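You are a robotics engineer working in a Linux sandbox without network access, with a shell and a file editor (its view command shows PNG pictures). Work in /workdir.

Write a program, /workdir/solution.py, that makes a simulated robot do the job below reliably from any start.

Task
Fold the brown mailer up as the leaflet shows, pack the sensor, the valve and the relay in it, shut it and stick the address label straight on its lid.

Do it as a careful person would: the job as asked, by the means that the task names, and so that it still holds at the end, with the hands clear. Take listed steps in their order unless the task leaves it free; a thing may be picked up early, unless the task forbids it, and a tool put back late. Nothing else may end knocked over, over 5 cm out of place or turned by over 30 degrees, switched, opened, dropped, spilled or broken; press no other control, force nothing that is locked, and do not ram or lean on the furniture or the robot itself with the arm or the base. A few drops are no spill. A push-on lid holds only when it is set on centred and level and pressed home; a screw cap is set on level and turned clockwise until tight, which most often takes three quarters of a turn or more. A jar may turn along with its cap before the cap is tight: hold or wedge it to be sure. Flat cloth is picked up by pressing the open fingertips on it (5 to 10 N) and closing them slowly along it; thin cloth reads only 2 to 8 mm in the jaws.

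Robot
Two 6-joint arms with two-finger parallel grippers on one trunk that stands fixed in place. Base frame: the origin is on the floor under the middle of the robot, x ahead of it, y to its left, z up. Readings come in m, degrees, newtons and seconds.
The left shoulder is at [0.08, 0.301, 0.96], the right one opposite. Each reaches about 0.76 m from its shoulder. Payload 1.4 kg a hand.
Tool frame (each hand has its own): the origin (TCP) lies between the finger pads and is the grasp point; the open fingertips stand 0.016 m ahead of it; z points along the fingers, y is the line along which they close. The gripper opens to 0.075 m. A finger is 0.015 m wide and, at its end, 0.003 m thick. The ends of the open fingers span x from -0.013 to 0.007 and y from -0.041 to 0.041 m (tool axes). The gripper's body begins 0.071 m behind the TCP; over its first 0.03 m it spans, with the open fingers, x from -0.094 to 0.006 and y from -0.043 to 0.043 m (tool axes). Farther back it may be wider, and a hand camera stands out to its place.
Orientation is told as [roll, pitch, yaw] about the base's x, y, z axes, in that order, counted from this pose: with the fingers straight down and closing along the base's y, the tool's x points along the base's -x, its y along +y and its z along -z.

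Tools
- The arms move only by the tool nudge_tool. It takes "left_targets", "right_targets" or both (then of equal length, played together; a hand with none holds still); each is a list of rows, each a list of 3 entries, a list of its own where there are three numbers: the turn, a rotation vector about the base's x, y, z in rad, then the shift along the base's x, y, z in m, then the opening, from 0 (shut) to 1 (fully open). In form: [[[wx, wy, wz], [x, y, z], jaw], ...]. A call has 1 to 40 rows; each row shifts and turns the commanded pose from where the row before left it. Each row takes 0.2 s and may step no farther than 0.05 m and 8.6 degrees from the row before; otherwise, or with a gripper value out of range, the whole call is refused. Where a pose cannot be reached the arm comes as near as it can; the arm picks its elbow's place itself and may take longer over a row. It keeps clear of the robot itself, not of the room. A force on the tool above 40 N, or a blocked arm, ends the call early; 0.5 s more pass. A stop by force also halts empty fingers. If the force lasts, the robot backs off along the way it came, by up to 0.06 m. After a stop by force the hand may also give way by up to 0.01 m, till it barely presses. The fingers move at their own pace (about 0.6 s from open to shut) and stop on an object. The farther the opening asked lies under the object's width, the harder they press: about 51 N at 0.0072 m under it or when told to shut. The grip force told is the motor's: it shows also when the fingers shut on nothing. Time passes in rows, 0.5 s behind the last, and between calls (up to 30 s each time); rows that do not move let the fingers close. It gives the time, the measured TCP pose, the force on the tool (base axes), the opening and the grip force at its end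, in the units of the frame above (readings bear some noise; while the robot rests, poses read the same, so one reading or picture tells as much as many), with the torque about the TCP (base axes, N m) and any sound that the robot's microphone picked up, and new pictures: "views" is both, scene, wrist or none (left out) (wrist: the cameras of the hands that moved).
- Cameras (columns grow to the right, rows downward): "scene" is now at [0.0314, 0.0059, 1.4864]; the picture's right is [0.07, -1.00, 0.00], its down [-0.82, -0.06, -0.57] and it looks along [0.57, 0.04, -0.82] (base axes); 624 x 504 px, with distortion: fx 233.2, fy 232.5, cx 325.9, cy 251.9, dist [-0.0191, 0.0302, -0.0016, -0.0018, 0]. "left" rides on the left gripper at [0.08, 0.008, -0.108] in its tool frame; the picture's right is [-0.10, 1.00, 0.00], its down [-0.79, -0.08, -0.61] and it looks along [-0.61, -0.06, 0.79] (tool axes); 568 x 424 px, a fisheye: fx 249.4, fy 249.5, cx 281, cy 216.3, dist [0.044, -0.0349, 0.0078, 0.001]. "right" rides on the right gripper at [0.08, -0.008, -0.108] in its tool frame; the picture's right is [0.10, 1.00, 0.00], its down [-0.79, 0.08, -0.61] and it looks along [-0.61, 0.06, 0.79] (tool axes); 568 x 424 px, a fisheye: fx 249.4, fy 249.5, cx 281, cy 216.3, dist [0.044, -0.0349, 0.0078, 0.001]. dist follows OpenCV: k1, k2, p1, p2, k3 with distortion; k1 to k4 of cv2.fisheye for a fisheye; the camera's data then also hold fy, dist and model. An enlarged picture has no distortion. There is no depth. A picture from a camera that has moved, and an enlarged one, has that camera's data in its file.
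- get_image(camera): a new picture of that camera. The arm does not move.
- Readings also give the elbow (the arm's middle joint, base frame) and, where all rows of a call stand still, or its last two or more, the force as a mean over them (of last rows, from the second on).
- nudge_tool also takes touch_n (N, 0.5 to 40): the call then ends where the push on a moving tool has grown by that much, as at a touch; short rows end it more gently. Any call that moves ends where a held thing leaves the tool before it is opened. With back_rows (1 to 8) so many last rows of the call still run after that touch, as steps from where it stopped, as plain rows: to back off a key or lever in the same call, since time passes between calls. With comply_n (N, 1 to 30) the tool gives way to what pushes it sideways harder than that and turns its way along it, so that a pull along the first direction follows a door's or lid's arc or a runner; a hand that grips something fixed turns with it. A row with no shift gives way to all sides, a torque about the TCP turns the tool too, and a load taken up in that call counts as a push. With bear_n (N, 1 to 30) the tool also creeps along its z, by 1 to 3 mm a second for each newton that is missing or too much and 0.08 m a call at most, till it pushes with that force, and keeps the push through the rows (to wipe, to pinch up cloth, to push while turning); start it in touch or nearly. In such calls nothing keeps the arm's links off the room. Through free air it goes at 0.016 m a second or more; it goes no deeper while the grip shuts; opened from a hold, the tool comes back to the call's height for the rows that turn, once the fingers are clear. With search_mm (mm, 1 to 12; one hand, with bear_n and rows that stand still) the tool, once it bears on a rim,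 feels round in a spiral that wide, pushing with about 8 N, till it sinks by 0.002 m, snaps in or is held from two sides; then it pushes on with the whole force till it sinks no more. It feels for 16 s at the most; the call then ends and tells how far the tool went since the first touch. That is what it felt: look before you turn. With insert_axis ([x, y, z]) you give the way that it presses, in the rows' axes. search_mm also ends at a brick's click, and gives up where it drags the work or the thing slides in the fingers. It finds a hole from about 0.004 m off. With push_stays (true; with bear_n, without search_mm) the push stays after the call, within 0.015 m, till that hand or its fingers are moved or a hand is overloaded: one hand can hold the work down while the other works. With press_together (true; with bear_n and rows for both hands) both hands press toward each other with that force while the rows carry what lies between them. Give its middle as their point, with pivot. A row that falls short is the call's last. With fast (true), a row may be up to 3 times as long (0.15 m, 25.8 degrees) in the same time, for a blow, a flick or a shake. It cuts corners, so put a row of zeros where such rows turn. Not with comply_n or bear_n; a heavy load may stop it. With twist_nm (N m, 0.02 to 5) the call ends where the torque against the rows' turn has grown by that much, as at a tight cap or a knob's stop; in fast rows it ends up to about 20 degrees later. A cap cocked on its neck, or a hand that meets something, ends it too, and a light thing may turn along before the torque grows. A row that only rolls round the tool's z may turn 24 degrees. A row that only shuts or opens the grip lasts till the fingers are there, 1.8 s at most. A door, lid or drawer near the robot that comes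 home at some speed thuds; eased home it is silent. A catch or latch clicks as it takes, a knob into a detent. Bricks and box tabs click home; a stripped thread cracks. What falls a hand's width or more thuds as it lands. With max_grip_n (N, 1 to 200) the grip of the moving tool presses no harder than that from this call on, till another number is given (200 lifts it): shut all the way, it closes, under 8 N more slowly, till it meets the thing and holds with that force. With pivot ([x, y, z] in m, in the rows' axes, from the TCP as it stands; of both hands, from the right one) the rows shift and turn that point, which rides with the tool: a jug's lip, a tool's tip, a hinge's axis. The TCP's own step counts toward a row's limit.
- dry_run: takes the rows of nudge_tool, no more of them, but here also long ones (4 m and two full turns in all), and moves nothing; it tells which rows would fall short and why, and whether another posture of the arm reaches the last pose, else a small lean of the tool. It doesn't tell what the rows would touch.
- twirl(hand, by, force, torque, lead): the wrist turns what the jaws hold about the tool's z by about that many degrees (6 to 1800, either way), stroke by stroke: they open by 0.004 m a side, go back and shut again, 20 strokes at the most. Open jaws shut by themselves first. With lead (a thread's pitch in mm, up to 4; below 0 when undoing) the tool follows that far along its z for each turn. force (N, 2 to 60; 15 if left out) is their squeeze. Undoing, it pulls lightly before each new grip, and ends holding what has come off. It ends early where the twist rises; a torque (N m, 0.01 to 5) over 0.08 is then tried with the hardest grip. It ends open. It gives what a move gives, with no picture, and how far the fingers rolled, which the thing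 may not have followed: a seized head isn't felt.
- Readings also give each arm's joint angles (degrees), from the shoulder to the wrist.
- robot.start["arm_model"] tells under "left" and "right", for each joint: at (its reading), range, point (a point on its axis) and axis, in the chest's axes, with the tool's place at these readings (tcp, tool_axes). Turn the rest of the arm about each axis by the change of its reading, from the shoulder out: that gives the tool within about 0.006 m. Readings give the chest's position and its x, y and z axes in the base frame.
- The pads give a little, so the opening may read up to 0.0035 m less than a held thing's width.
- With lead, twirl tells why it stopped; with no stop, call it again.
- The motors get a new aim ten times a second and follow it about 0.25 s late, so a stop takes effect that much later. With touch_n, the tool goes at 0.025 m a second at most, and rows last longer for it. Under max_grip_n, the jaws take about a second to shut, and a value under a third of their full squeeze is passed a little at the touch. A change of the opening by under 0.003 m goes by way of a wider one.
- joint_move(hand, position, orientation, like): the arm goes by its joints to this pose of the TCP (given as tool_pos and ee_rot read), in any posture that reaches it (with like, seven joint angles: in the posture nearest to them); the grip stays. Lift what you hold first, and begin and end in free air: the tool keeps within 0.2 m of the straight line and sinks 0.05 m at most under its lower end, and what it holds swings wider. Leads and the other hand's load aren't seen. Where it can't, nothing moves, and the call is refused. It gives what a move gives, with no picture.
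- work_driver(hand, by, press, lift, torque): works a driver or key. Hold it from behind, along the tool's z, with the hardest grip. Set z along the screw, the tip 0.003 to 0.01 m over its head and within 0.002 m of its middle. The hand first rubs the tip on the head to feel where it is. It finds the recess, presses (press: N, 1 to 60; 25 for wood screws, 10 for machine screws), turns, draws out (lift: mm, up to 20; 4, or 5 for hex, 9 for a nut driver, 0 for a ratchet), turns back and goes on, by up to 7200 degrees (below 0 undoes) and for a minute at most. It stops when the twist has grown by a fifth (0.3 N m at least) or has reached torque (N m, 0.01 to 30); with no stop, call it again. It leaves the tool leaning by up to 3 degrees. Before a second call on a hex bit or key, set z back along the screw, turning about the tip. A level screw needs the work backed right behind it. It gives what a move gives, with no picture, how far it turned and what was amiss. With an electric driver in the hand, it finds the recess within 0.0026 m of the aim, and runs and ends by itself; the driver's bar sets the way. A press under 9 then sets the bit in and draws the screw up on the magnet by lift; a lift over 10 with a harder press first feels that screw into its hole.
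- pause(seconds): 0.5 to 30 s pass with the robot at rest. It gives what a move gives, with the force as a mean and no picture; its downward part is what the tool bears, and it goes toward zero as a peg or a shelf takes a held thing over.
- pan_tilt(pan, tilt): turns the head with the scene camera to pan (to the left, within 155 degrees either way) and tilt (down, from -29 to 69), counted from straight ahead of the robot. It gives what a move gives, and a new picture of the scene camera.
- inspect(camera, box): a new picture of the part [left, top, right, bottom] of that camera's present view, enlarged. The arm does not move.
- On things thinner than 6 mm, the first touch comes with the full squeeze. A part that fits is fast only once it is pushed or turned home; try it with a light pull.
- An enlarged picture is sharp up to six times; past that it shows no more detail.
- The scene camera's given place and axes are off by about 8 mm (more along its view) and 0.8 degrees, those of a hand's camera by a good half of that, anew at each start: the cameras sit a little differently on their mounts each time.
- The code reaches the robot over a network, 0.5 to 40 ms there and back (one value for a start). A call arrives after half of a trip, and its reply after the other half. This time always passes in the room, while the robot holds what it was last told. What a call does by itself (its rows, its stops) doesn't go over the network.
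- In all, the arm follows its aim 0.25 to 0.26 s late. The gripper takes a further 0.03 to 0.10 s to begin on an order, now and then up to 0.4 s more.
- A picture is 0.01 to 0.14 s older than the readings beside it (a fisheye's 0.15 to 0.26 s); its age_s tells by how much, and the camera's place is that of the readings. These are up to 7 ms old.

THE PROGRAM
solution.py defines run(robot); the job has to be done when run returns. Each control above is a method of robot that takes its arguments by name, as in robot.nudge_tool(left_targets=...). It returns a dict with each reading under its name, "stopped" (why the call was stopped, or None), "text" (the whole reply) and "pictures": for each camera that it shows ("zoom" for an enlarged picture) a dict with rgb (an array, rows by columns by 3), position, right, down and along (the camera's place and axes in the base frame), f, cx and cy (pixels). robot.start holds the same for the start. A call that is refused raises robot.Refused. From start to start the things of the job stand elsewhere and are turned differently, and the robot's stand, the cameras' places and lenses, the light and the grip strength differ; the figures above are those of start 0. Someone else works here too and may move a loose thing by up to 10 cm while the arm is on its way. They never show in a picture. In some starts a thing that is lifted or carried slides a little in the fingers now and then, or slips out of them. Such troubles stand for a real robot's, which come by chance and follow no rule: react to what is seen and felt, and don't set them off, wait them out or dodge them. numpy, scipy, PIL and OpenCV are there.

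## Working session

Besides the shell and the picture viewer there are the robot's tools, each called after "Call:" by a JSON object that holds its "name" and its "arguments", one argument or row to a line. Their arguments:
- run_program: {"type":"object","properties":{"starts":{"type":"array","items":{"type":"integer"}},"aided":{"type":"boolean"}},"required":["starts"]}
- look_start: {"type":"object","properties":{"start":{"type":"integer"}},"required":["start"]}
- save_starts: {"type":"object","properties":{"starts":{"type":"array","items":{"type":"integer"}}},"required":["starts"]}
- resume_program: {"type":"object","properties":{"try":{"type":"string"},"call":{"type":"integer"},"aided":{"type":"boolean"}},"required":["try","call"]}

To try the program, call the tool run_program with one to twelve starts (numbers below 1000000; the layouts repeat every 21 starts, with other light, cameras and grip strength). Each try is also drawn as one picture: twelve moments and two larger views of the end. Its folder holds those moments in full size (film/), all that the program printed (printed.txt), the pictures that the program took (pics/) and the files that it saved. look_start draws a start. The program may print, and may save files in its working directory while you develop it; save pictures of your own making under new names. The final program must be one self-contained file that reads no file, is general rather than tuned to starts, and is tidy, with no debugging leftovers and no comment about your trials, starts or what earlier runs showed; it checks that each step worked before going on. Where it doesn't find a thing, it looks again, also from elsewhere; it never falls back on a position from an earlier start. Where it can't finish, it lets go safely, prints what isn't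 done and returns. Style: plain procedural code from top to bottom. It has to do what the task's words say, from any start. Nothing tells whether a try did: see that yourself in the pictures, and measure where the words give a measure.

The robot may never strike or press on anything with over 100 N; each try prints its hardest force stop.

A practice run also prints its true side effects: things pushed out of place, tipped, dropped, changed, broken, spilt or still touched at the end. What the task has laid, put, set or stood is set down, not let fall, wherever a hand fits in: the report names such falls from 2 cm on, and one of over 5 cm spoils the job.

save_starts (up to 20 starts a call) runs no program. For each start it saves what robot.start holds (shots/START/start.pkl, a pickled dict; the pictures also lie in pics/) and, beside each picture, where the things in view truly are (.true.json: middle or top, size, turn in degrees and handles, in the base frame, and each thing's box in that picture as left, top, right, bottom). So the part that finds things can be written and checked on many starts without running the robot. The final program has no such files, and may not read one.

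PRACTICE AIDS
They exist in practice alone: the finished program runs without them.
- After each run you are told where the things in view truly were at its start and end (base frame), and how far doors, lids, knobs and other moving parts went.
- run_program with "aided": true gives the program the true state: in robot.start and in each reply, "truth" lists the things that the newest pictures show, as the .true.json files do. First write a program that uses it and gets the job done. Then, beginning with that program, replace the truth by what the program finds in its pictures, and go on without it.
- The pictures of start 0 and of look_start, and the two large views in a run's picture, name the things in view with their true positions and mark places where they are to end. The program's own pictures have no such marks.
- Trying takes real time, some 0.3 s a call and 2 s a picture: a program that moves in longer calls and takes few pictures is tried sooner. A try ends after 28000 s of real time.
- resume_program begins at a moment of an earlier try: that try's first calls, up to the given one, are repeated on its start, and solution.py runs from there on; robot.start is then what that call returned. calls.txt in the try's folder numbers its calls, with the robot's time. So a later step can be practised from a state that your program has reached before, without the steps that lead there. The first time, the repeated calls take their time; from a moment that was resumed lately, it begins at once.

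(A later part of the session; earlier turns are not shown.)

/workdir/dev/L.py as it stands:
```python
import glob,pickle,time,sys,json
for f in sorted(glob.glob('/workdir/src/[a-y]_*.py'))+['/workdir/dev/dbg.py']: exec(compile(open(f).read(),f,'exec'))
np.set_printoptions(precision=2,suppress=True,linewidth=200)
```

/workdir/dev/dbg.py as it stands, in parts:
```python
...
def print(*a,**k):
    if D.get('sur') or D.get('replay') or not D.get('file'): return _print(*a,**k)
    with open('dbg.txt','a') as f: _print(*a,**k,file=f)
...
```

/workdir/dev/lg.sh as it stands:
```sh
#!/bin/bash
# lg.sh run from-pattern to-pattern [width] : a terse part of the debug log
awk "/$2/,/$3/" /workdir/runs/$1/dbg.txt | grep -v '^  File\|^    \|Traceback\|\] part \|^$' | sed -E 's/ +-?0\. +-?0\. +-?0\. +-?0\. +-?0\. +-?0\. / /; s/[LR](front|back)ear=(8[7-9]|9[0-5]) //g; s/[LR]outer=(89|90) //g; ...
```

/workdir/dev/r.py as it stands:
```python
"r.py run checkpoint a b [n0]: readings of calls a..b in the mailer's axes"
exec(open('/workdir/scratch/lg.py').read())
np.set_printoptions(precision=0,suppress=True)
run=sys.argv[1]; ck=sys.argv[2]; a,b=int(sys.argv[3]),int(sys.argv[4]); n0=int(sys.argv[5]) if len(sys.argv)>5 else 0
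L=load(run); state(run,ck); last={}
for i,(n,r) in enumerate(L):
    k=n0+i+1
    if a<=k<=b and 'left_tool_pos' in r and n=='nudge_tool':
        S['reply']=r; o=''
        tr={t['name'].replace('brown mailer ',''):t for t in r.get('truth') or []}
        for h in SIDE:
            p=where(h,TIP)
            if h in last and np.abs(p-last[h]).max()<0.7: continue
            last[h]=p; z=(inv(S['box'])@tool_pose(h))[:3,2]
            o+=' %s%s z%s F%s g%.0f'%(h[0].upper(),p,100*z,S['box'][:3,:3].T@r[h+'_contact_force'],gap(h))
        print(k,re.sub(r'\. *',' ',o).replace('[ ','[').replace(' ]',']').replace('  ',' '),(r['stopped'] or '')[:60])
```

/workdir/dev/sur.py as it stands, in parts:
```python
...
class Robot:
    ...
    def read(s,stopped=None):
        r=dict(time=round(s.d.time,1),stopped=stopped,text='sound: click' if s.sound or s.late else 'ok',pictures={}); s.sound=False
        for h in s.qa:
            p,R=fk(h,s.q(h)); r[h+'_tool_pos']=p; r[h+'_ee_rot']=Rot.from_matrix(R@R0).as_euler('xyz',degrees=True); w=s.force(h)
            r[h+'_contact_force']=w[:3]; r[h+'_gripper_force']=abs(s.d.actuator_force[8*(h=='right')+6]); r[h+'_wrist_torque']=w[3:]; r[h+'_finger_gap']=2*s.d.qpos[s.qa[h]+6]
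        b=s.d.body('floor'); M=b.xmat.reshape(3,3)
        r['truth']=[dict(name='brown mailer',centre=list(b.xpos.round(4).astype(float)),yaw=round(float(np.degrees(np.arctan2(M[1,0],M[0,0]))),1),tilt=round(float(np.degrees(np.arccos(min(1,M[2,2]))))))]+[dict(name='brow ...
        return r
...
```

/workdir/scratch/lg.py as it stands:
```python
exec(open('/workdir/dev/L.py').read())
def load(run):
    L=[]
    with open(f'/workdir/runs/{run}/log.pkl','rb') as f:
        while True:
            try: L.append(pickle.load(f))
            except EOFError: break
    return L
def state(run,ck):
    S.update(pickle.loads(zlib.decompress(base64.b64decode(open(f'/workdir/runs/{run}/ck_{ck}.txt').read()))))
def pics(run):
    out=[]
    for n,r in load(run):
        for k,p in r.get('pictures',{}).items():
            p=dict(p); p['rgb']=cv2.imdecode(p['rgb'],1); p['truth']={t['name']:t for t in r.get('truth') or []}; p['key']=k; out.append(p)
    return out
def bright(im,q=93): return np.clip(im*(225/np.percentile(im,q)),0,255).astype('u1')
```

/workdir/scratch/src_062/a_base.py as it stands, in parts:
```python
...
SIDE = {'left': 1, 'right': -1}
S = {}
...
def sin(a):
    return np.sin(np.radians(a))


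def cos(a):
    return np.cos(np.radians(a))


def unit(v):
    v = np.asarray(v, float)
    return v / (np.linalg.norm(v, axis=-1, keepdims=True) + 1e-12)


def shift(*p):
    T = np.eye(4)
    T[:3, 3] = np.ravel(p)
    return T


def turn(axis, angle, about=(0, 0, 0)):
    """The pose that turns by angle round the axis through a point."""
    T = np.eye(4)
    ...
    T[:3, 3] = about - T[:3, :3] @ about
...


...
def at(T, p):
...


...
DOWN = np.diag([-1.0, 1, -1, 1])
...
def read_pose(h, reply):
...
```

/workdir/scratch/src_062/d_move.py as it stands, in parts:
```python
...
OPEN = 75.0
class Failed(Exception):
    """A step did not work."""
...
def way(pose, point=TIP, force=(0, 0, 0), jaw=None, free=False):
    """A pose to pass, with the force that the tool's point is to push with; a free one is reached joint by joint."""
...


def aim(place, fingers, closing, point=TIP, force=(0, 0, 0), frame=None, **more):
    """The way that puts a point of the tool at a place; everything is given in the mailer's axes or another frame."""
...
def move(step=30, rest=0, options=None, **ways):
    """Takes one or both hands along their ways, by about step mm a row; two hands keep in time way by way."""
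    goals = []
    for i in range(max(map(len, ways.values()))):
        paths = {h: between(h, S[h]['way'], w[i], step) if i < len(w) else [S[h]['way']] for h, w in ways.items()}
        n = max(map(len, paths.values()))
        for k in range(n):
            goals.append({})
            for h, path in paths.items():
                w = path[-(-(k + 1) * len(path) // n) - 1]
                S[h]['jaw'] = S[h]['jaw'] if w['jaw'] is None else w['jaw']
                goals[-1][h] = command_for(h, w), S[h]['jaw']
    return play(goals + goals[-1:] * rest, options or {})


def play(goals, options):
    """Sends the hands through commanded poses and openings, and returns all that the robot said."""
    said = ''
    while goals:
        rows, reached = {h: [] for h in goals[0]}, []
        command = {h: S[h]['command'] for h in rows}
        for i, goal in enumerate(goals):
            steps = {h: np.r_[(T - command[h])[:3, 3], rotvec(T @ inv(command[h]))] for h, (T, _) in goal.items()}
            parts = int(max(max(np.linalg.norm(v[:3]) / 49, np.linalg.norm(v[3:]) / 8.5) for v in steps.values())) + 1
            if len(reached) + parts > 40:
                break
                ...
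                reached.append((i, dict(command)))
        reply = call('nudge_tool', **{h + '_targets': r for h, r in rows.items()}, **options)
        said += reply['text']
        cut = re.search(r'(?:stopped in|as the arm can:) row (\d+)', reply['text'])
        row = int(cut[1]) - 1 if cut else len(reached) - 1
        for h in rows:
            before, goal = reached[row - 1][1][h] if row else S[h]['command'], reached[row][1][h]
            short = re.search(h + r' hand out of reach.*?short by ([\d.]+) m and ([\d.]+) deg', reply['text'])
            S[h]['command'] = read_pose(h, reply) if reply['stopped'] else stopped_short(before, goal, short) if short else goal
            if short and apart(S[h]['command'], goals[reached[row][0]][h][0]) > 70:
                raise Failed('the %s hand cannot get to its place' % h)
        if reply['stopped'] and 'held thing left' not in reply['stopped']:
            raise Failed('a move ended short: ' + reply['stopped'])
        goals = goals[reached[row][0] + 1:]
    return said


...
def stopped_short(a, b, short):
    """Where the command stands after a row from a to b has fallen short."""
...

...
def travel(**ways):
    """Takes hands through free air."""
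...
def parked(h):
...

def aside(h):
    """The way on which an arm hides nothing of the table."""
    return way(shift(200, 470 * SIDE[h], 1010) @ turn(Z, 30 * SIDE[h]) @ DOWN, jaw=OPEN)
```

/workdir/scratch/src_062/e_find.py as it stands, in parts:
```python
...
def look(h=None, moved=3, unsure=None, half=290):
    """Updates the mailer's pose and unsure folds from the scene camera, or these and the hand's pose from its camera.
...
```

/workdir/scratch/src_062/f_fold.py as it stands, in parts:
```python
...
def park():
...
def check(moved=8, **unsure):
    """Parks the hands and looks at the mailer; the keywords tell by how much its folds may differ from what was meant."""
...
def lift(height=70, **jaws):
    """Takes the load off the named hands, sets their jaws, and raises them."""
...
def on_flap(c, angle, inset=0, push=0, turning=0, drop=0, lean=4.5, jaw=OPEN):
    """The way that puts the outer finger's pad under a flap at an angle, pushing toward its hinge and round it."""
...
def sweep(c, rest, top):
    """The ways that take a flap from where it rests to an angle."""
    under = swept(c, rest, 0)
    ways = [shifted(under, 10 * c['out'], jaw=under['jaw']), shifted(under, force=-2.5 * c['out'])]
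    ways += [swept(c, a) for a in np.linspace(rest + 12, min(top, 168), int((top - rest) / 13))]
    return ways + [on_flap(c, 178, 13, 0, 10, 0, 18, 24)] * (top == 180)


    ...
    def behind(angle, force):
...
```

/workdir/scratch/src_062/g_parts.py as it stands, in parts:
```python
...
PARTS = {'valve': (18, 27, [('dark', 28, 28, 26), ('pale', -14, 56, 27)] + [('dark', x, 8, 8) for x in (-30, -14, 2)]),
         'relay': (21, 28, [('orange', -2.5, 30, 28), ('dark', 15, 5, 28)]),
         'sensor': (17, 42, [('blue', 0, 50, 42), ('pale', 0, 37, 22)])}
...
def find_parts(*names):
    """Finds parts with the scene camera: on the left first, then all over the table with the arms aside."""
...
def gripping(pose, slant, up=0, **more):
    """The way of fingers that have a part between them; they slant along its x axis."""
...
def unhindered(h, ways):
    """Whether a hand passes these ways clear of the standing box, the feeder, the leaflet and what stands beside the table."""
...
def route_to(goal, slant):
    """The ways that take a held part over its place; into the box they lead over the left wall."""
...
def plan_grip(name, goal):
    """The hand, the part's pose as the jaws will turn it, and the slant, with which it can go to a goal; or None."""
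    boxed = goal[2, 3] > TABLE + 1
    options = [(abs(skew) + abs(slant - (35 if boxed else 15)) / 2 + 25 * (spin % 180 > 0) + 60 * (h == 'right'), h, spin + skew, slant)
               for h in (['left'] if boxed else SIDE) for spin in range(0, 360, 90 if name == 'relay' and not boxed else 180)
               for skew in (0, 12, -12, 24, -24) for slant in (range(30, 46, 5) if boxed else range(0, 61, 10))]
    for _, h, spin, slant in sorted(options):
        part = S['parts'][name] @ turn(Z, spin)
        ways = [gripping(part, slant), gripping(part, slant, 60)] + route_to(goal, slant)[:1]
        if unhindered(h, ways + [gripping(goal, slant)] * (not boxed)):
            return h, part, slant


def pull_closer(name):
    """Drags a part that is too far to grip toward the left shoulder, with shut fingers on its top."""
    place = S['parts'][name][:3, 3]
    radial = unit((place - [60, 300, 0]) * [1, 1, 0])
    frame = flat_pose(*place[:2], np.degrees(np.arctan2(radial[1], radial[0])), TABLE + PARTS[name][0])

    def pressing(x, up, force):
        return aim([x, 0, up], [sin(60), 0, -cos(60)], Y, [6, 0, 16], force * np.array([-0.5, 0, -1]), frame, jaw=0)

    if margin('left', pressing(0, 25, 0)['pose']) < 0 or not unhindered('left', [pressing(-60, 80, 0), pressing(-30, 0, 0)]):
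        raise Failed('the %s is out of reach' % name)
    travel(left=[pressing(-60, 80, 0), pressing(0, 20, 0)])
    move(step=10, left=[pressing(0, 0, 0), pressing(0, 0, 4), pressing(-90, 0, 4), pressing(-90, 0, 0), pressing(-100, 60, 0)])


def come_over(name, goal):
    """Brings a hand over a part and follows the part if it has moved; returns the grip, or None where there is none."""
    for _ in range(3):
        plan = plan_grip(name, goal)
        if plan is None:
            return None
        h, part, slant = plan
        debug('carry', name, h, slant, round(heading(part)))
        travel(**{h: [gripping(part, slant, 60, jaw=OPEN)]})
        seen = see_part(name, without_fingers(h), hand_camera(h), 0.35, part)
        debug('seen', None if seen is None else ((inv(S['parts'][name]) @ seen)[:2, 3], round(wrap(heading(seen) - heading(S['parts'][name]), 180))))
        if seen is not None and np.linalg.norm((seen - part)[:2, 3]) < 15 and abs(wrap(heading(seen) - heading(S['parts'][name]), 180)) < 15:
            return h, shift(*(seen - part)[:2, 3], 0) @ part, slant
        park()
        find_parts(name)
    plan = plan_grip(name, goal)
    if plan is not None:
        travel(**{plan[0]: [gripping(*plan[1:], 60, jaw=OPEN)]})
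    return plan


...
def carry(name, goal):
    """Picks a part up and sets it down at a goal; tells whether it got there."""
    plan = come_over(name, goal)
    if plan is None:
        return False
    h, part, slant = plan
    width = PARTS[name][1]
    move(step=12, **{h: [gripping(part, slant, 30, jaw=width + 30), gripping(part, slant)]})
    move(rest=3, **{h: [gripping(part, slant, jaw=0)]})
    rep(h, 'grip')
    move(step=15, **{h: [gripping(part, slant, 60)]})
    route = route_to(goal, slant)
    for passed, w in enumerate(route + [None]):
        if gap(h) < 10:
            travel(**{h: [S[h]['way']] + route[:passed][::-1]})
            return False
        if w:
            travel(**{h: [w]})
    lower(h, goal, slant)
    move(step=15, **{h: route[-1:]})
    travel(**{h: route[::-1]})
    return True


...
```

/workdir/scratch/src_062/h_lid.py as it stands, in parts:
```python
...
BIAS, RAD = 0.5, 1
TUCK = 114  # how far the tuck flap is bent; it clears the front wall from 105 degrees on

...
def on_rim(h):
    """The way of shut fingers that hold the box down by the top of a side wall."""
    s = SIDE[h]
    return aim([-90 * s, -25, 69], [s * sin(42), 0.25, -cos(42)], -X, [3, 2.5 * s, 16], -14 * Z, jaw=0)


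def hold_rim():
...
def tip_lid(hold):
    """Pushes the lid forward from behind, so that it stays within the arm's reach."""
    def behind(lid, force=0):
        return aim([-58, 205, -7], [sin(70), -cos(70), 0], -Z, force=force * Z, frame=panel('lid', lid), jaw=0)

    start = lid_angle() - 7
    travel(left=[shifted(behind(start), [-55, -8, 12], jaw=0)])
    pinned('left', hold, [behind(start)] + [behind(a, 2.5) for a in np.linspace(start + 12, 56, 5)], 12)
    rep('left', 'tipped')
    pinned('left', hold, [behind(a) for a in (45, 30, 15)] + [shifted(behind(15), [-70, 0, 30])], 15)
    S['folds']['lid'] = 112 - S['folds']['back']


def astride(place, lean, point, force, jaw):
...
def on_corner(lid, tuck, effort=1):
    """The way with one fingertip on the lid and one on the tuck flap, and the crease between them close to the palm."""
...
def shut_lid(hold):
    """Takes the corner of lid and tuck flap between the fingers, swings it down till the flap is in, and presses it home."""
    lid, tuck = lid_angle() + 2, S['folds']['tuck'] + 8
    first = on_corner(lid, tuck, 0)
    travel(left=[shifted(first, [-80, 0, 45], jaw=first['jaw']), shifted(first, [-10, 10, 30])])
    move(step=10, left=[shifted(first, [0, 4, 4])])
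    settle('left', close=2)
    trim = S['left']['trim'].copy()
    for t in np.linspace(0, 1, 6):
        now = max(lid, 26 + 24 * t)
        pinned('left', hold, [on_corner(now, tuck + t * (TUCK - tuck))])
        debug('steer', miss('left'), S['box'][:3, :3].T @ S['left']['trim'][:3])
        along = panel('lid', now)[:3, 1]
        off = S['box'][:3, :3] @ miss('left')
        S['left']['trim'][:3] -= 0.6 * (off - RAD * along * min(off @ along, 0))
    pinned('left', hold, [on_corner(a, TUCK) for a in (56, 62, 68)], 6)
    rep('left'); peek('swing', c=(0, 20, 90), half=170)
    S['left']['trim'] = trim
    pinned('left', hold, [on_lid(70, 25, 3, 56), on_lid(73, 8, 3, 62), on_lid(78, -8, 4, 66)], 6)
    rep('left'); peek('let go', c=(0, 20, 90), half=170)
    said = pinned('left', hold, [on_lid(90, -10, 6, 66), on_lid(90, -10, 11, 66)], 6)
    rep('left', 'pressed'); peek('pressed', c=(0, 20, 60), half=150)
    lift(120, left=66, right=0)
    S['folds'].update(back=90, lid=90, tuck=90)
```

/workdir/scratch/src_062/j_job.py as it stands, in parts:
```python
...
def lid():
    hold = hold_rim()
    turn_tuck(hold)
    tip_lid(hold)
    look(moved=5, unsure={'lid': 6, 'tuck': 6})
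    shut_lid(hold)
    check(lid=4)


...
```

```bash
cd /workdir; python3 - <<'E'
exec(open('/workdir/scratch/lg.py').read())
for run,ks in (('062_start0',(66,67)),('062_start3',(230,231,232)),('062_start5',(239,240,241)),('062_start7',(186,187,188)),('062_start10',())):
    L=load(run)
    for k in ks:
        r=L[k-1][1]; print(run,k,r['left_contact_force'],r['right_contact_force'],r['left_finger_gap'],r['right_finger_gap'],r['stopped'])
E
grep -h "held thing" runs/062_start10/dbg.txt | cut -c1-80; echo == 5; dev/lg.sh 062_start5 'CHECKPOINT second_side' 'zzzz' 130 | cut -d'|' -f1| tail -8;  echo == 10; dev/lg.sh 062_start10 'CHECKPOINT second_side' 'zzzz' 130 | cut -d'|' -f1 | tail -12; python3 dev/r.py 062_start5 second_side 272 275;  python3 dev/r.py 062_start10 second_side 274 285
```

```text
062_start0 66 [-0.7, 1.1, 4.4] [0.5, -1.9, 19.4] 0.0023 0.0 None
062_start0 67 [-3.0, 1.1, -0.6] [0.1, -1.3, 5.1] 0.0 0.0 stopped in row 9 (left hand): the held thing left the tool; the commanded pose is now the measured one
  ! 255 ['stopped in row 3 (right hand): the held thing left the tool; the comma
  ! 277 ['stopped in row 1 (left hand): the held thing left the tool; the comman
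  ! 289 ['stopped in row 7 (left hand): the held thing left the tool; the comman
== 5
[258] seen (array([-4.1, -1.8]), 0) 
[260] grip l at [-314.2 93.5 9.5] miss [-0.8 -4.1 -2. ] rot [-0.9 0.2 -0.2] F [-0.7 -0.8 4. ] gap 26.2 grip 60
[266] down l at [-51.5 0.8 21.7] miss [-2.5 -1.2 3.4] rot [-0.4 0.9 0.1] F [ 0.6 -1.5 4.7] gap 26.2 grip 60
[272] look [-0. 0.3 -0. ] {'lid': 1} 0.73 
[273] packed valve True (array([-55.6, 7.7]), 89) [('v', [-55.0, 7.0, 12.0], 90, 0)] 
[274] carry relay left 35 0 
 ! 275 ['stops so far: 1, the hardest at 46 N', 'stopped in row 11 (left hand): the force on the tool passed its limit at 46 N (th
<run_path>.Failed: a move ended short: stopped in row 11 (left hand): the force on the tool passed its limit at 46 N (the readings
== 10
[273] seen (array([-3., 3.]), 0) 
[275] grip l at [-358.1 70.3 11.4] miss [-5.6 -4.3 -0.1] rot [-0.8 0.2 -0.1] F [-0.2 -1.4 5.5] gap 26.6 grip 58
 ! 277 ['stopped in row 1 (left hand): the held thing left the tool; ']
[279] look [-0. 0.1 0. ] {'lid': -1} 0.81 
[280] packed valve False None [] 
[281] carry valve left 35 -21 
[284] seen (array([-3.9, 1.7]), 3) 
[286] grip l at [-358.5 66.5 11.7] miss [-0.5 -2.2 0.2] rot [-0.2 -0. -0. ] F [-0.6 0.9 4. ] gap 26.5 grip 58
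 ! 289 ['stopped in row 7 (left hand): the held thing left the tool; ']
[292] look [ 0.1 -0. 0. ] {'lid': -1} 0.81 
[293] packed valve False (array([-142.6, 3.7]), 87) [('v', [-142.0, 6.0, 9.0], 88, 0)] 
<run_path>.Failed: the valve is out of reach
275  L[-428 83 115] z[-25 17 -95] F[1 1 6] g75 R[362 -121 202] z[ -0 -2 -100] F[0 -1 -0] g75 stopped in row 11 (left hand): the force on the tool passed 
274  L[-351 47 5] z[ 0 55 -84] F[1 -4 7] g57 R[394 -176 204] z[ 0 -1 -100] F[1 3 1] g75 
275  L[-356 50 5] z[-1 56 -83] F[-0 -1 6] g27 
276  L[-354 55 64] z[-1 58 -82] F[1 -0 -1] g0 
277  L[-354 51 62] z[-1 56 -83] F[0 0 0] g0 stopped in row 1 (left hand): the held thing left the tool; 
278  L[-405 -176 204] z[ -1 3 -100] F[2 0 -1] g75 
282  L[-351 42 61] z[20 50 -84] F[0 1 0] g75 
285  L[-352 43 5] z[20 52 -83] F[2 -1 4] g57 Traceback (most recent call last):
  File "<stdin>", line 5, in <module>
KeyError: 'left_contact_force'
```

```bash
cd /workdir; python3 - <<'E'
exec(open('/workdir/scratch/lg.py').read())
for run,ks in (('062_start3',(229,231)),('062_start5',(238,240)),('062_start7',(185,187))):
    L=load(run)
    for k in ks:
        r=L[k-1][1]; print(run,k,r.get('left_contact_force'),r.get('right_contact_force'),(r['stopped'] or '')[:30])
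E
for r in 1 3 7 9 11 12; do echo "== $r"; awk '/CHECKPOINT wings/,/CHECKPOINT lid/' runs/062_start$r/dbg.txt | grep -v "CHECKP\|margin\|tipped l\|\] l at\|pinch l\|turned -\|pressed l" | sed -E 's/[LR](front|back)ear=[0-9]+ //g; s/[LR](outer|inner|walltop)=[0-9]+ //g; s/[LR]lidwing=(89|9[0-3]) //g; s/front=(89|9[01]) //; s/ t0//; s/ +/ /g; s/steer \[[^]]*\] \[[^]]*\]/s/; s/tuckflap/T/; s/lid=/L=/; s/back=/B=/; s/ \| / /; s/^\[[0-9]+\] //' | awk '/^s /{sub(/box.*/,""); printf "%s;",$0; next}{print}' | cut -c1-220; done
```

```text
062_start3 229 [-3.6, 2.5, 2.9] [1.4, 0.4, 11.7] 
062_start3 231 [-0.9, 0.0, 0.0] [-1.1, -0.3, 3.7] stopped in row 3 (left hand): 
062_start5 238 [-0.5, 0.8, 17.9] [-3.4, -3.3, 2.5] 
062_start5 240 [-1.2, -0.3, 5.0] [-1.0, 0.9, 0.2] stopped in row 3 (right hand):
062_start7 185 [-1.1, -0.7, 10.3] [-2.9, -2.4, 2.5] 
062_start7 187 [1.0, -0.5, 0.7] [0.3, -0.3, -1.0] stopped in row 3 (right hand):
== 1
turned T=113 L=-21 box[-3. -6. 1.] y-0
look [-3.6 -5.5 3.3] {'lid': 40, 'tuck': 57} 0.65 L=29 T=54 box[ -7. -13. 1.] y5
s T=56 L=42 ;s T=64 L=43 ;s T=79 L=43 ;s T=87 L=51 ;s T=97 L=57 ;s T=102 L=68 ;l at [ 22.6 -21.3 73.2] miss [-2.4 5.5 -9.8] rot [-4.8 3. 0.2] F [-0.6 -3.6 1.6] gap 47.4 grip 1
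swing T=107 L=86 B=84 box[-4. -7. 1.] y1
l at [ 17.2 -17.4 68.4] miss [ -7.8 -5.7 -15.7] rot [-1.2 2.4 1. ] F [-0.9 -1.9 1.7] gap 66.1 grip 0
let go T=81 front=84 L=98 box[-4. -8. 1.] y1
pressed T=80 L=98 front=84 box[-4. -8. 1.] y1
look [-0.7 -0.5 0.6] {'lid': 90} 0.54 box[-4. -8. 1.] y1
== 3
turned T=115 L=-26 box[1. 2. 1.] y0
look [ -3.2 -13.7 3.9] {'lid': 38, 'tuck': 55} 0.77 L=32 T=55 box[-2. -5. 1.] y4
s T=56 L=42 ;s T=58 L=42 ;s T=67 L=45 ;s T=77 L=52 ;s T=88 L=58 ;s T=95 L=65 ;l at [ 28.9 -28.8 81.3] miss [ 3.9 -2. -1.6] rot [-5.8 1.9 -1.9] F [-5.8 -7.8 8.3] gap 47.1 grip 3
swing T=84 L=77 box[ 2. 10. 1.] y0
l at [ 22.3 -13.4 76.4] miss [-2.7 -1.7 -7.6] rot [-0.2 1.6 0.7] F [-0.6 -1.2 4.3] gap 65.5 grip 0
let go T=53 L=88 box[ 2. 10. 1.] y0
pressed T=38 L=89 box[ 2. 10. 1.] y0
look [ 0.8 7.6 -0.4] {'lid': 90} 0.54 box[ 2. 10. 1.] y0
== 7
turned T=118 L=-26 box[-1. -3. 1.] y-1
look [-2.8 -4.5 2.7] {'lid': 42, 'tuck': 57} 0.74 L=31 T=59 box[-4. -8. 1.] y3
s T=60 L=41 ;s T=69 L=43 ;s T=82 L=43 ;s T=91 L=47 ;s T=101 L=55 ;s T=108 L=66 ;l at [ 22.2 -20.5 73.7] miss [-2.8 6.2 -9.2] rot [-4.7 2.8 0.7] F [-0.8 -3.9 3.5] gap 47.4 grip 2
swing T=112 L=84 B=84 box[-1. -4. 1.] y1
l at [ 21.1 -15.2 74.5] miss [-3.9 -3.5 -9.5] rot [0. 1.7 0.7] F [-0.2 -2.1 2.6] gap 66.0 grip 0
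let go T=85 L=92 front=84 box[-1. -4. 1.] y1
pressed T=81 L=98 front=84 B=84 box[-1. -4. 1.] y1
look [-0.1 -0.2 0.3] {'lid': 90} 0.54 box[-1. -4. 1.] y1
== 9
turned T=116 L=-20 box[-7. -9. 1.] y-0
look [ -3.5 -12.6 3.7] {'lid': 39, 'tuck': 55} 0.77 L=30 T=57 box[-10. -15. 1.] y4
s T=58 L=43 ;s T=60 L=44 ;s T=71 L=46 ;s T=80 L=51 ;s T=91 L=59 ;s T=100 L=61 ;l at [ 28.3 -13.6 85.5] miss [ 3.3 13.1 2.6] rot [-1.3 1.2 0.8] F [ 2. -1.1 1.9] gap 47.6 grip 1
swing T=109 L=76 box[-7. -2. 1.] y0
l at [ 17. -18.9 67.7] miss [ -8. -7.2 -16.3] rot [-1.4 2.7 0.7] F [-0.2 -2.1 3.2] gap 66.5 grip 0
let go front=87 T=80 L=98 box[-7. -2. 1.] y0
pressed front=87 T=80 L=98 box[-7. -2. 1.] y0
look [ 0.1 6.7 -0.2] {'lid': 90} 0.56 box[-7. -2. 1.] y0
== 11
turned T=119 L=-28 box[-0. 3. 1.] y-0
look [ -3.6 -11.7 4.9] {'lid': 40, 'tuck': 56} 0.76 L=31 T=59 box[-4. -5. 1.] y6
s T=60 L=38 ;s T=66 L=44 ;s T=78 L=44 ;s T=89 L=51 ;s T=97 L=59 ;s T=107 L=69 ;l at [ 21. -17.9 70.6] miss [ -4. 8.9 -12.4] rot [-4.8 4.1 1.1] F [-0.5 -3.2 2.7] gap 47.2 grip 1
swing T=108 L=88 B=84 box[-0. 7. 1.] y-0
l at [ 15.8 -19. 67.6] miss [ -9.2 -7.3 -16.4] rot [-2.1 3.1 0.9] F [-0.7 -2.8 2.8] gap 66.1 grip 0
let go T=81 front=84 L=98 box[-0. 4. 1.] y2
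pressed T=81 front=84 L=98 box[-0. 4. 1.] y2
look [-0.9 1.6 1.1] {'lid': 90} 0.55 box[-0. 4. 1.] y2
== 12
turned T=112 L=-22 box[-0. -1. 1.] y-1
look [ -4.8 -12.2 4.7] {'lid': 39, 'tuck': 55} 0.86 L=30 T=50 box[-4. -9. 1.] y4
s T=54 L=41 ;s T=57 L=46 ;s T=67 L=48 ;s T=75 L=55 ;s T=84 L=62 ;s T=91 L=70 ;l at [ 31.7 -28.9 84.8] miss [ 6.7 -2.1 1.8] rot [-6.8 1.4 -3.1] F [-5.9 -7.8 9.9] gap 47.2 grip 2
swing T=76 L=82 box[1. 3. 1.] y-1
l at [ 24.4 -11.4 80.7] miss [-0.6 0.2 -3.4] rot [0.4 0.7 0.3] F [-1.2 -1.1 4.5] gap 65.6 grip 0
let go T=46 L=90 box[1. 3. 1.] y-1
pressed T=27 L=93 box[1. 3. 1.] y-1
look [ 0.3 4.7 -0.3] {'lid': 90} 0.6 box[1. 3. 1.] y-1
```

```bash
cd /workdir; python3 - <<'E'
def sub(f,*pairs):
    s=open(f).read()
    for a,b in zip(pairs[::2],pairs[1::2]):
        assert s.count(a)==1,(f,a,s.count(a)); s=s.replace(a,b)
    open(f,'w').write(s)
sub('src/d_move.py',
"    return play(goals + goals[-1:] * rest, options or {})","    return play(goals + goals[-1:] * rest, options or {}, 2 if step <= 15 else 0)",
'''def play(goals, options):
    """Sends the hands through commanded poses and openings, and returns all that the robot said."""
''','''def play(goals, options, bumps):
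    """Sends the hands through commanded poses and openings, going on after so many stops; returns all that the robot said."""
''',
'''            S[h]['command'] = read_pose(h, reply) if reply['stopped'] else stopped_short(before, goal, short) if short else goal
''','''            S[h]['command'] = stopped_short(before, goal, short) if short else goal
''',
'''        if reply['stopped'] and 'held thing left' not in reply['stopped']:
            raise Failed('a move ended short: ' + reply['stopped'])
        goals = goals[reached[row][0] + 1:]
''','''        goals = goals[reached[row][0] + (not reply['stopped']):]
        if reply['stopped']:
            goals = [{h: (S[h]['command'], S[h]['jaw']) for h in SIDE} | goal for goal in goals]
            for h in SIDE:
                S[h]['command'] = read_pose(h, reply)
            bumps -= 'held thing left' not in reply['stopped']
            if bumps < 0:
                raise Failed('a move ended short: ' + reply['stopped'])
''',
'''def aside(h):''','''def ready(h):
    """The way over the table from which a hand goes out to the parts."""
    return way(shift(330, min(330, S['edge'] - 110) if h == 'left' else -330, 920) @ DOWN)


def aside(h):''')
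sub('src/f_fold.py',
"    return ways + [on_flap(c, 178, 13, 0, 10, 0, 18, 24)] * (top == 180)","    return ways + [on_flap(c, 172, 10, -0.5 * c['force'], 4 + 2.5 * c['force'], 0, 18, 24)] * (top == 180)")
sub('src/g_parts.py',
"        ways = [gripping(part, slant), gripping(part, slant, 60)] + route_to(goal, slant)[:1]\n",
"        ways = [ready(h), gripping(part, slant, 60), gripping(part, slant), gripping(part, slant, 60)] + route_to(goal, slant)[:1]\n",
"        travel(**{h: [gripping(part, slant, 60, jaw=OPEN)]})\n        seen","        travel(**{h: [ready(h), gripping(part, slant, 60, jaw=OPEN)]})\n        seen",
"        park()\n        find_parts(name)\n    plan","        travel(**{h: [ready(h), parked(h)]})\n        find_parts(name)\n    plan",
"travel(**{plan[0]: [gripping(*plan[1:], 60, jaw=OPEN)]})","travel(**{plan[0]: [ready(plan[0]), gripping(*plan[1:], 60, jaw=OPEN)]})",
"            travel(**{h: [S[h]['way']] + route[:passed][::-1]})\n","            travel(**{h: [S[h]['way']] + route[:passed][::-1] + [ready(h)]})\n",
"    travel(**{h: route[::-1]})\n","    travel(**{h: route[::-1] + [ready(h)]})\n",
"        pull_closer(name)\n","        drag_part(name, goal)\n")
s=open('src/g_parts.py').read()
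a=s.index('def pull_closer'); b=s.index('def come_over')
s=s[:a]+'''def drag_part(name, goal):
    """Drags a part that cannot be gripped toward a goal, with shut fingers on its top."""
    place = S['parts'][name][:3, 3]
    toward = unit((goal[:3, 3] - place) * [1, 1, 0])
    length = np.clip(np.linalg.norm(goal[:2, 3] - place[:2]), 40, 100)
    radial = np.degrees(np.arctan2(place[1] - 300, place[0] - 60))
    for slant, swing in ((slant, swing) for swing in (0, -25, 25, -50, 50) for slant in (30, 45, 60)):
        ways = [aim(place + along * toward + (PARTS[name][0] + up) * Z, sin(slant) * at(turn(Z, radial + swing), X) - cos(slant) * Z,
                    at(turn(Z, radial + swing), Y), [6, 0, 16], force * (0.5 * toward - Z), np.eye(4), jaw=0)
                for along, up, force in ((50, 80, 0), (0, 20, 0), (0, 0, 0), (0, 0, 4), (length, 0, 4), (length, 0, 0), (length + 10, 60, 0))]
        if unhindered('left', [ready('left')] + ways):
            travel(left=[ready('left')] + ways[:2])
            move(step=10, left=ways[2:])
            travel(left=[ready('left')])
            return
    raise Failed('the %s is out of reach' % name)


'''+s[b:]
open('src/g_parts.py','w').write(s)
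sub('src/h_lid.py',
"TUCK = 114  # how far the tuck flap is bent; it clears the front wall from 105 degrees on","TUCK = 114  # how far the tuck flap is creased\nSQUEEZE = 134  # how far it is bent while the lid comes down; it clears the front wall from 105 degrees on",
"[3, 2.5 * s, 16], -14 * Z, jaw=0)","[3, 2.5 * s, 16], -17 * Z, jaw=0)",
"aim([-58, 205, -7]","aim([-58, 222, -7]",
"[behind(a, 2.5) for a in np.linspace(start + 12, 56, 5)]","[behind(a, 2) for a in np.linspace(start + 12, 52, 5)]",
"    S['folds']['lid'] = 112 - S['folds']['back']\n","    S['folds']['lid'] = 112 - S['folds']['back']\n    lift(right=0)\n",
"on_corner(now, tuck + t * (TUCK - tuck))","on_corner(now, tuck + t * (SQUEEZE - tuck))",
"[on_corner(a, TUCK) for a in (56, 62, 68)]","[on_corner(a, SQUEEZE) for a in (52, 58, 64)]",
"now = max(lid, 26 + 24 * t)","now = max(lid, 30 + 14 * t)")
sub('src/j_job.py',"    look(moved=5, unsure={'lid': 6, 'tuck': 6})\n    shut_lid(hold)","    check(12, back=3, lid=6, tuck=6)\n    shut_lid(hold_rim())")
open('dev/sub.py','w').write('''def sub(f,*pairs):
    s=open(f).read()
    for a,b in zip(pairs[::2],pairs[1::2]):
        assert s.count(a)==1,(f,a,s.count(a)); s=s.replace(a,b)
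    open(f,'w').write(s)
''')
E
for r in 3 7 1 9 11 12; do echo "== $r"; awk '/CHECKPOINT lid/,/zzz/' runs/062_start$r/dbg.txt | grep -v "margin 37[1-9]" | cut -d'|' -f1 | grep "label\|grasp\|r at\|margin\|off\|!" | sed -E 's/ +/ /g' | cut -c1-130| head -8; done; cat dev/t34.py | head -30
```

```text
== 3
[409] label [ 353. -447.6 815. ] 10.9 80 
[409] grasp (-10, -1) 99 45 
 ! 421 ['stops so far: 1, the hardest at 40 N', 'stopped in row 1 (right hand): the force on the tool passed its limit at 40 N (th
 File "solution.py", line 1973, in label
 lay_label(take_label(find_label()))
 File "solution.py", line 1835, in take_label
== 7
[366] label [ 510.6 -356.7 815. ] 30.0 80 
[366] grasp (-10, -1) 99 42 
 margin 367 right -3 0 [ 2. 34. 69. 80. 103. -118.]
 margin 370 right -3 0 [ 2. 37. 85. 62. 103. -118.]
[378] r at [385. 85.6 78.1] miss [1. 7.9 3.1] rot [ 3.6 -0.1 -4.5] F [-2.4 1.1 5.9] gap 0.1 grip 46
[384] label [423.3 -5.1 876.8] 0.5 0 
[386] r at [ 16.5 -1.5 142.6] miss [-1.5 1.1 4.8] rot [ 0.5 0.7 -0.3] F [0.8 0.3 1.5] gap 0.1 grip 45
[388] r at [ 16.6 -26.8 85. ] miss [-1.4 1.2 5. ] rot [ 0.2 1. -0.4] F [-1. 0.9 1.7] gap 0.1 grip 45
== 1
[352] label [ 515.1 -362.6 815. ] -23.4 60 
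[352] grasp (-10, -1) 24 42 
[360] r at [350.1 62.5 82.6] miss [ 1.2 -0.9 7.6] rot [ 1.9 -0.9 -1. ] F [-1.5 -1.8 3.8] gap 0.1 grip 56
[366] label [433.3 -24. 872.1] -6.8 21 
[368] r at [ 16.9 -2.3 140.4] miss [-1.1 0.3 2.6] rot [ 0.1 -0.1 -0. ] F [-0.7 -0.4 1.3] gap 0.1 grip 56
[370] r at [ 16.1 -26.2 83. ] miss [-1.9 1.8 3. ] rot [0.6 0.9 0. ] F [-0.1 1.3 1.6] gap 0.1 grip 56
CHECKPOINT label call 389 t 743.2
== 9
[392] label [ 575.6 -422.2 815. ] -16.1 60 
[392] grasp (0, -1) 24 45 
[404] r at [393.8 114. 84.6] miss [1. 2.6 9.6] rot [ 2.3 -0.3 -0.8] F [-1.1 -3.1 3. ] gap 0.0 grip 50
[410] label [421.3 -42.4 875.5] -6.1 19 
[412] r at [ 17.6 -1.5 140.2] miss [-0.4 -1.9 0.2] rot [-0.5 -0.2 0.1] F [ 0.4 1.2 -0.2] gap 0.0 grip 50
[414] r at [ 17.2 -29.6 80.9] miss [-0.8 -1.6 0.9] rot [-0.2 0.3 0.1] F [-0.8 -0.1 1.8] gap 0.0 grip 50
CHECKPOINT label call 433 t 830.2
== 11
[382] label [ 501.7 -389.6 815. ] -23.9 60 
[382] grasp (10, -1) 24 45 
[394] r at [386.7 30.2 84.1] miss [ 0.8 -1. 9.1] rot [ 1.8 -0.1 -0.2] F [-0.7 -0.8 -0.6] gap 0.3 grip 56
[400] label [422.3 -15.5 878.6] 6.5 20 
[402] r at [ 17.6 -2.1 139. ] miss [-0.4 -2.5 -1.1] rot [-0.2 0. -0.1] F [-0.6 -1.1 1.7] gap 0.3 grip 56
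[404] r at [ 20.3 -27.4 80.9] miss [2.3 0.6 0.9] rot [ 0. 0.2 -0.3] F [ 0.1 -0.3 2.3] gap 0.3 grip 56
CHECKPOINT label call 423 t 800.4
== 12
[392] label [ 395.8 -477.3 815. ] 30.0 79 
[392] grasp (20, 1) 30 51 
 margin 393 right -12 0 [-58. 54. 63. 98. 35. -29.]
[401] r at [478.5 -72.7 87.1] miss [ 2. 2.3 12.1] rot [ 1.2 0.3 -1.2] F [0.9 1.7 1.4] gap 0.2 grip 59
[407] label [428.2 -23.7 878.8] 0.5 27 
[409] r at [ 19.4 4.6 140.7] miss [ 1.4 -2.1 -3.5] rot [-0.8 -0.2 0. ] F [-0.6 -0.5 1.8] gap 0.2 grip 59
[411] r at [ 19.5 -22.5 84.4] miss [1.5 5.5 4.4] rot [ 1.1 0.3 -0.3] F [0.7 0.1 3.4] gap 0.2 grip 59
CHECKPOINT label call 430 t 809.3
import os
x0,y0,px,lean,ahead,f=eval(os.environ['O'])
SUR=dict(pose=(x0/1000,y0/1000,-90),mu_f=1.0,mu_c=0.45)
_pin=pin
def pin(h,x,y,l,a=0): return shifted(_pin(h,np.sign(x)*px,y,lean,max(ahead,stretch(h,x,90))),force=-f*Z)
def run(robot):
    begin(robot); look(); park()
    for h in SIDE:
        rb.hits.clear(); crease_back_ear(h); print('>>',{k:v[0] for k,v in rb.hits.items()},truths())
```

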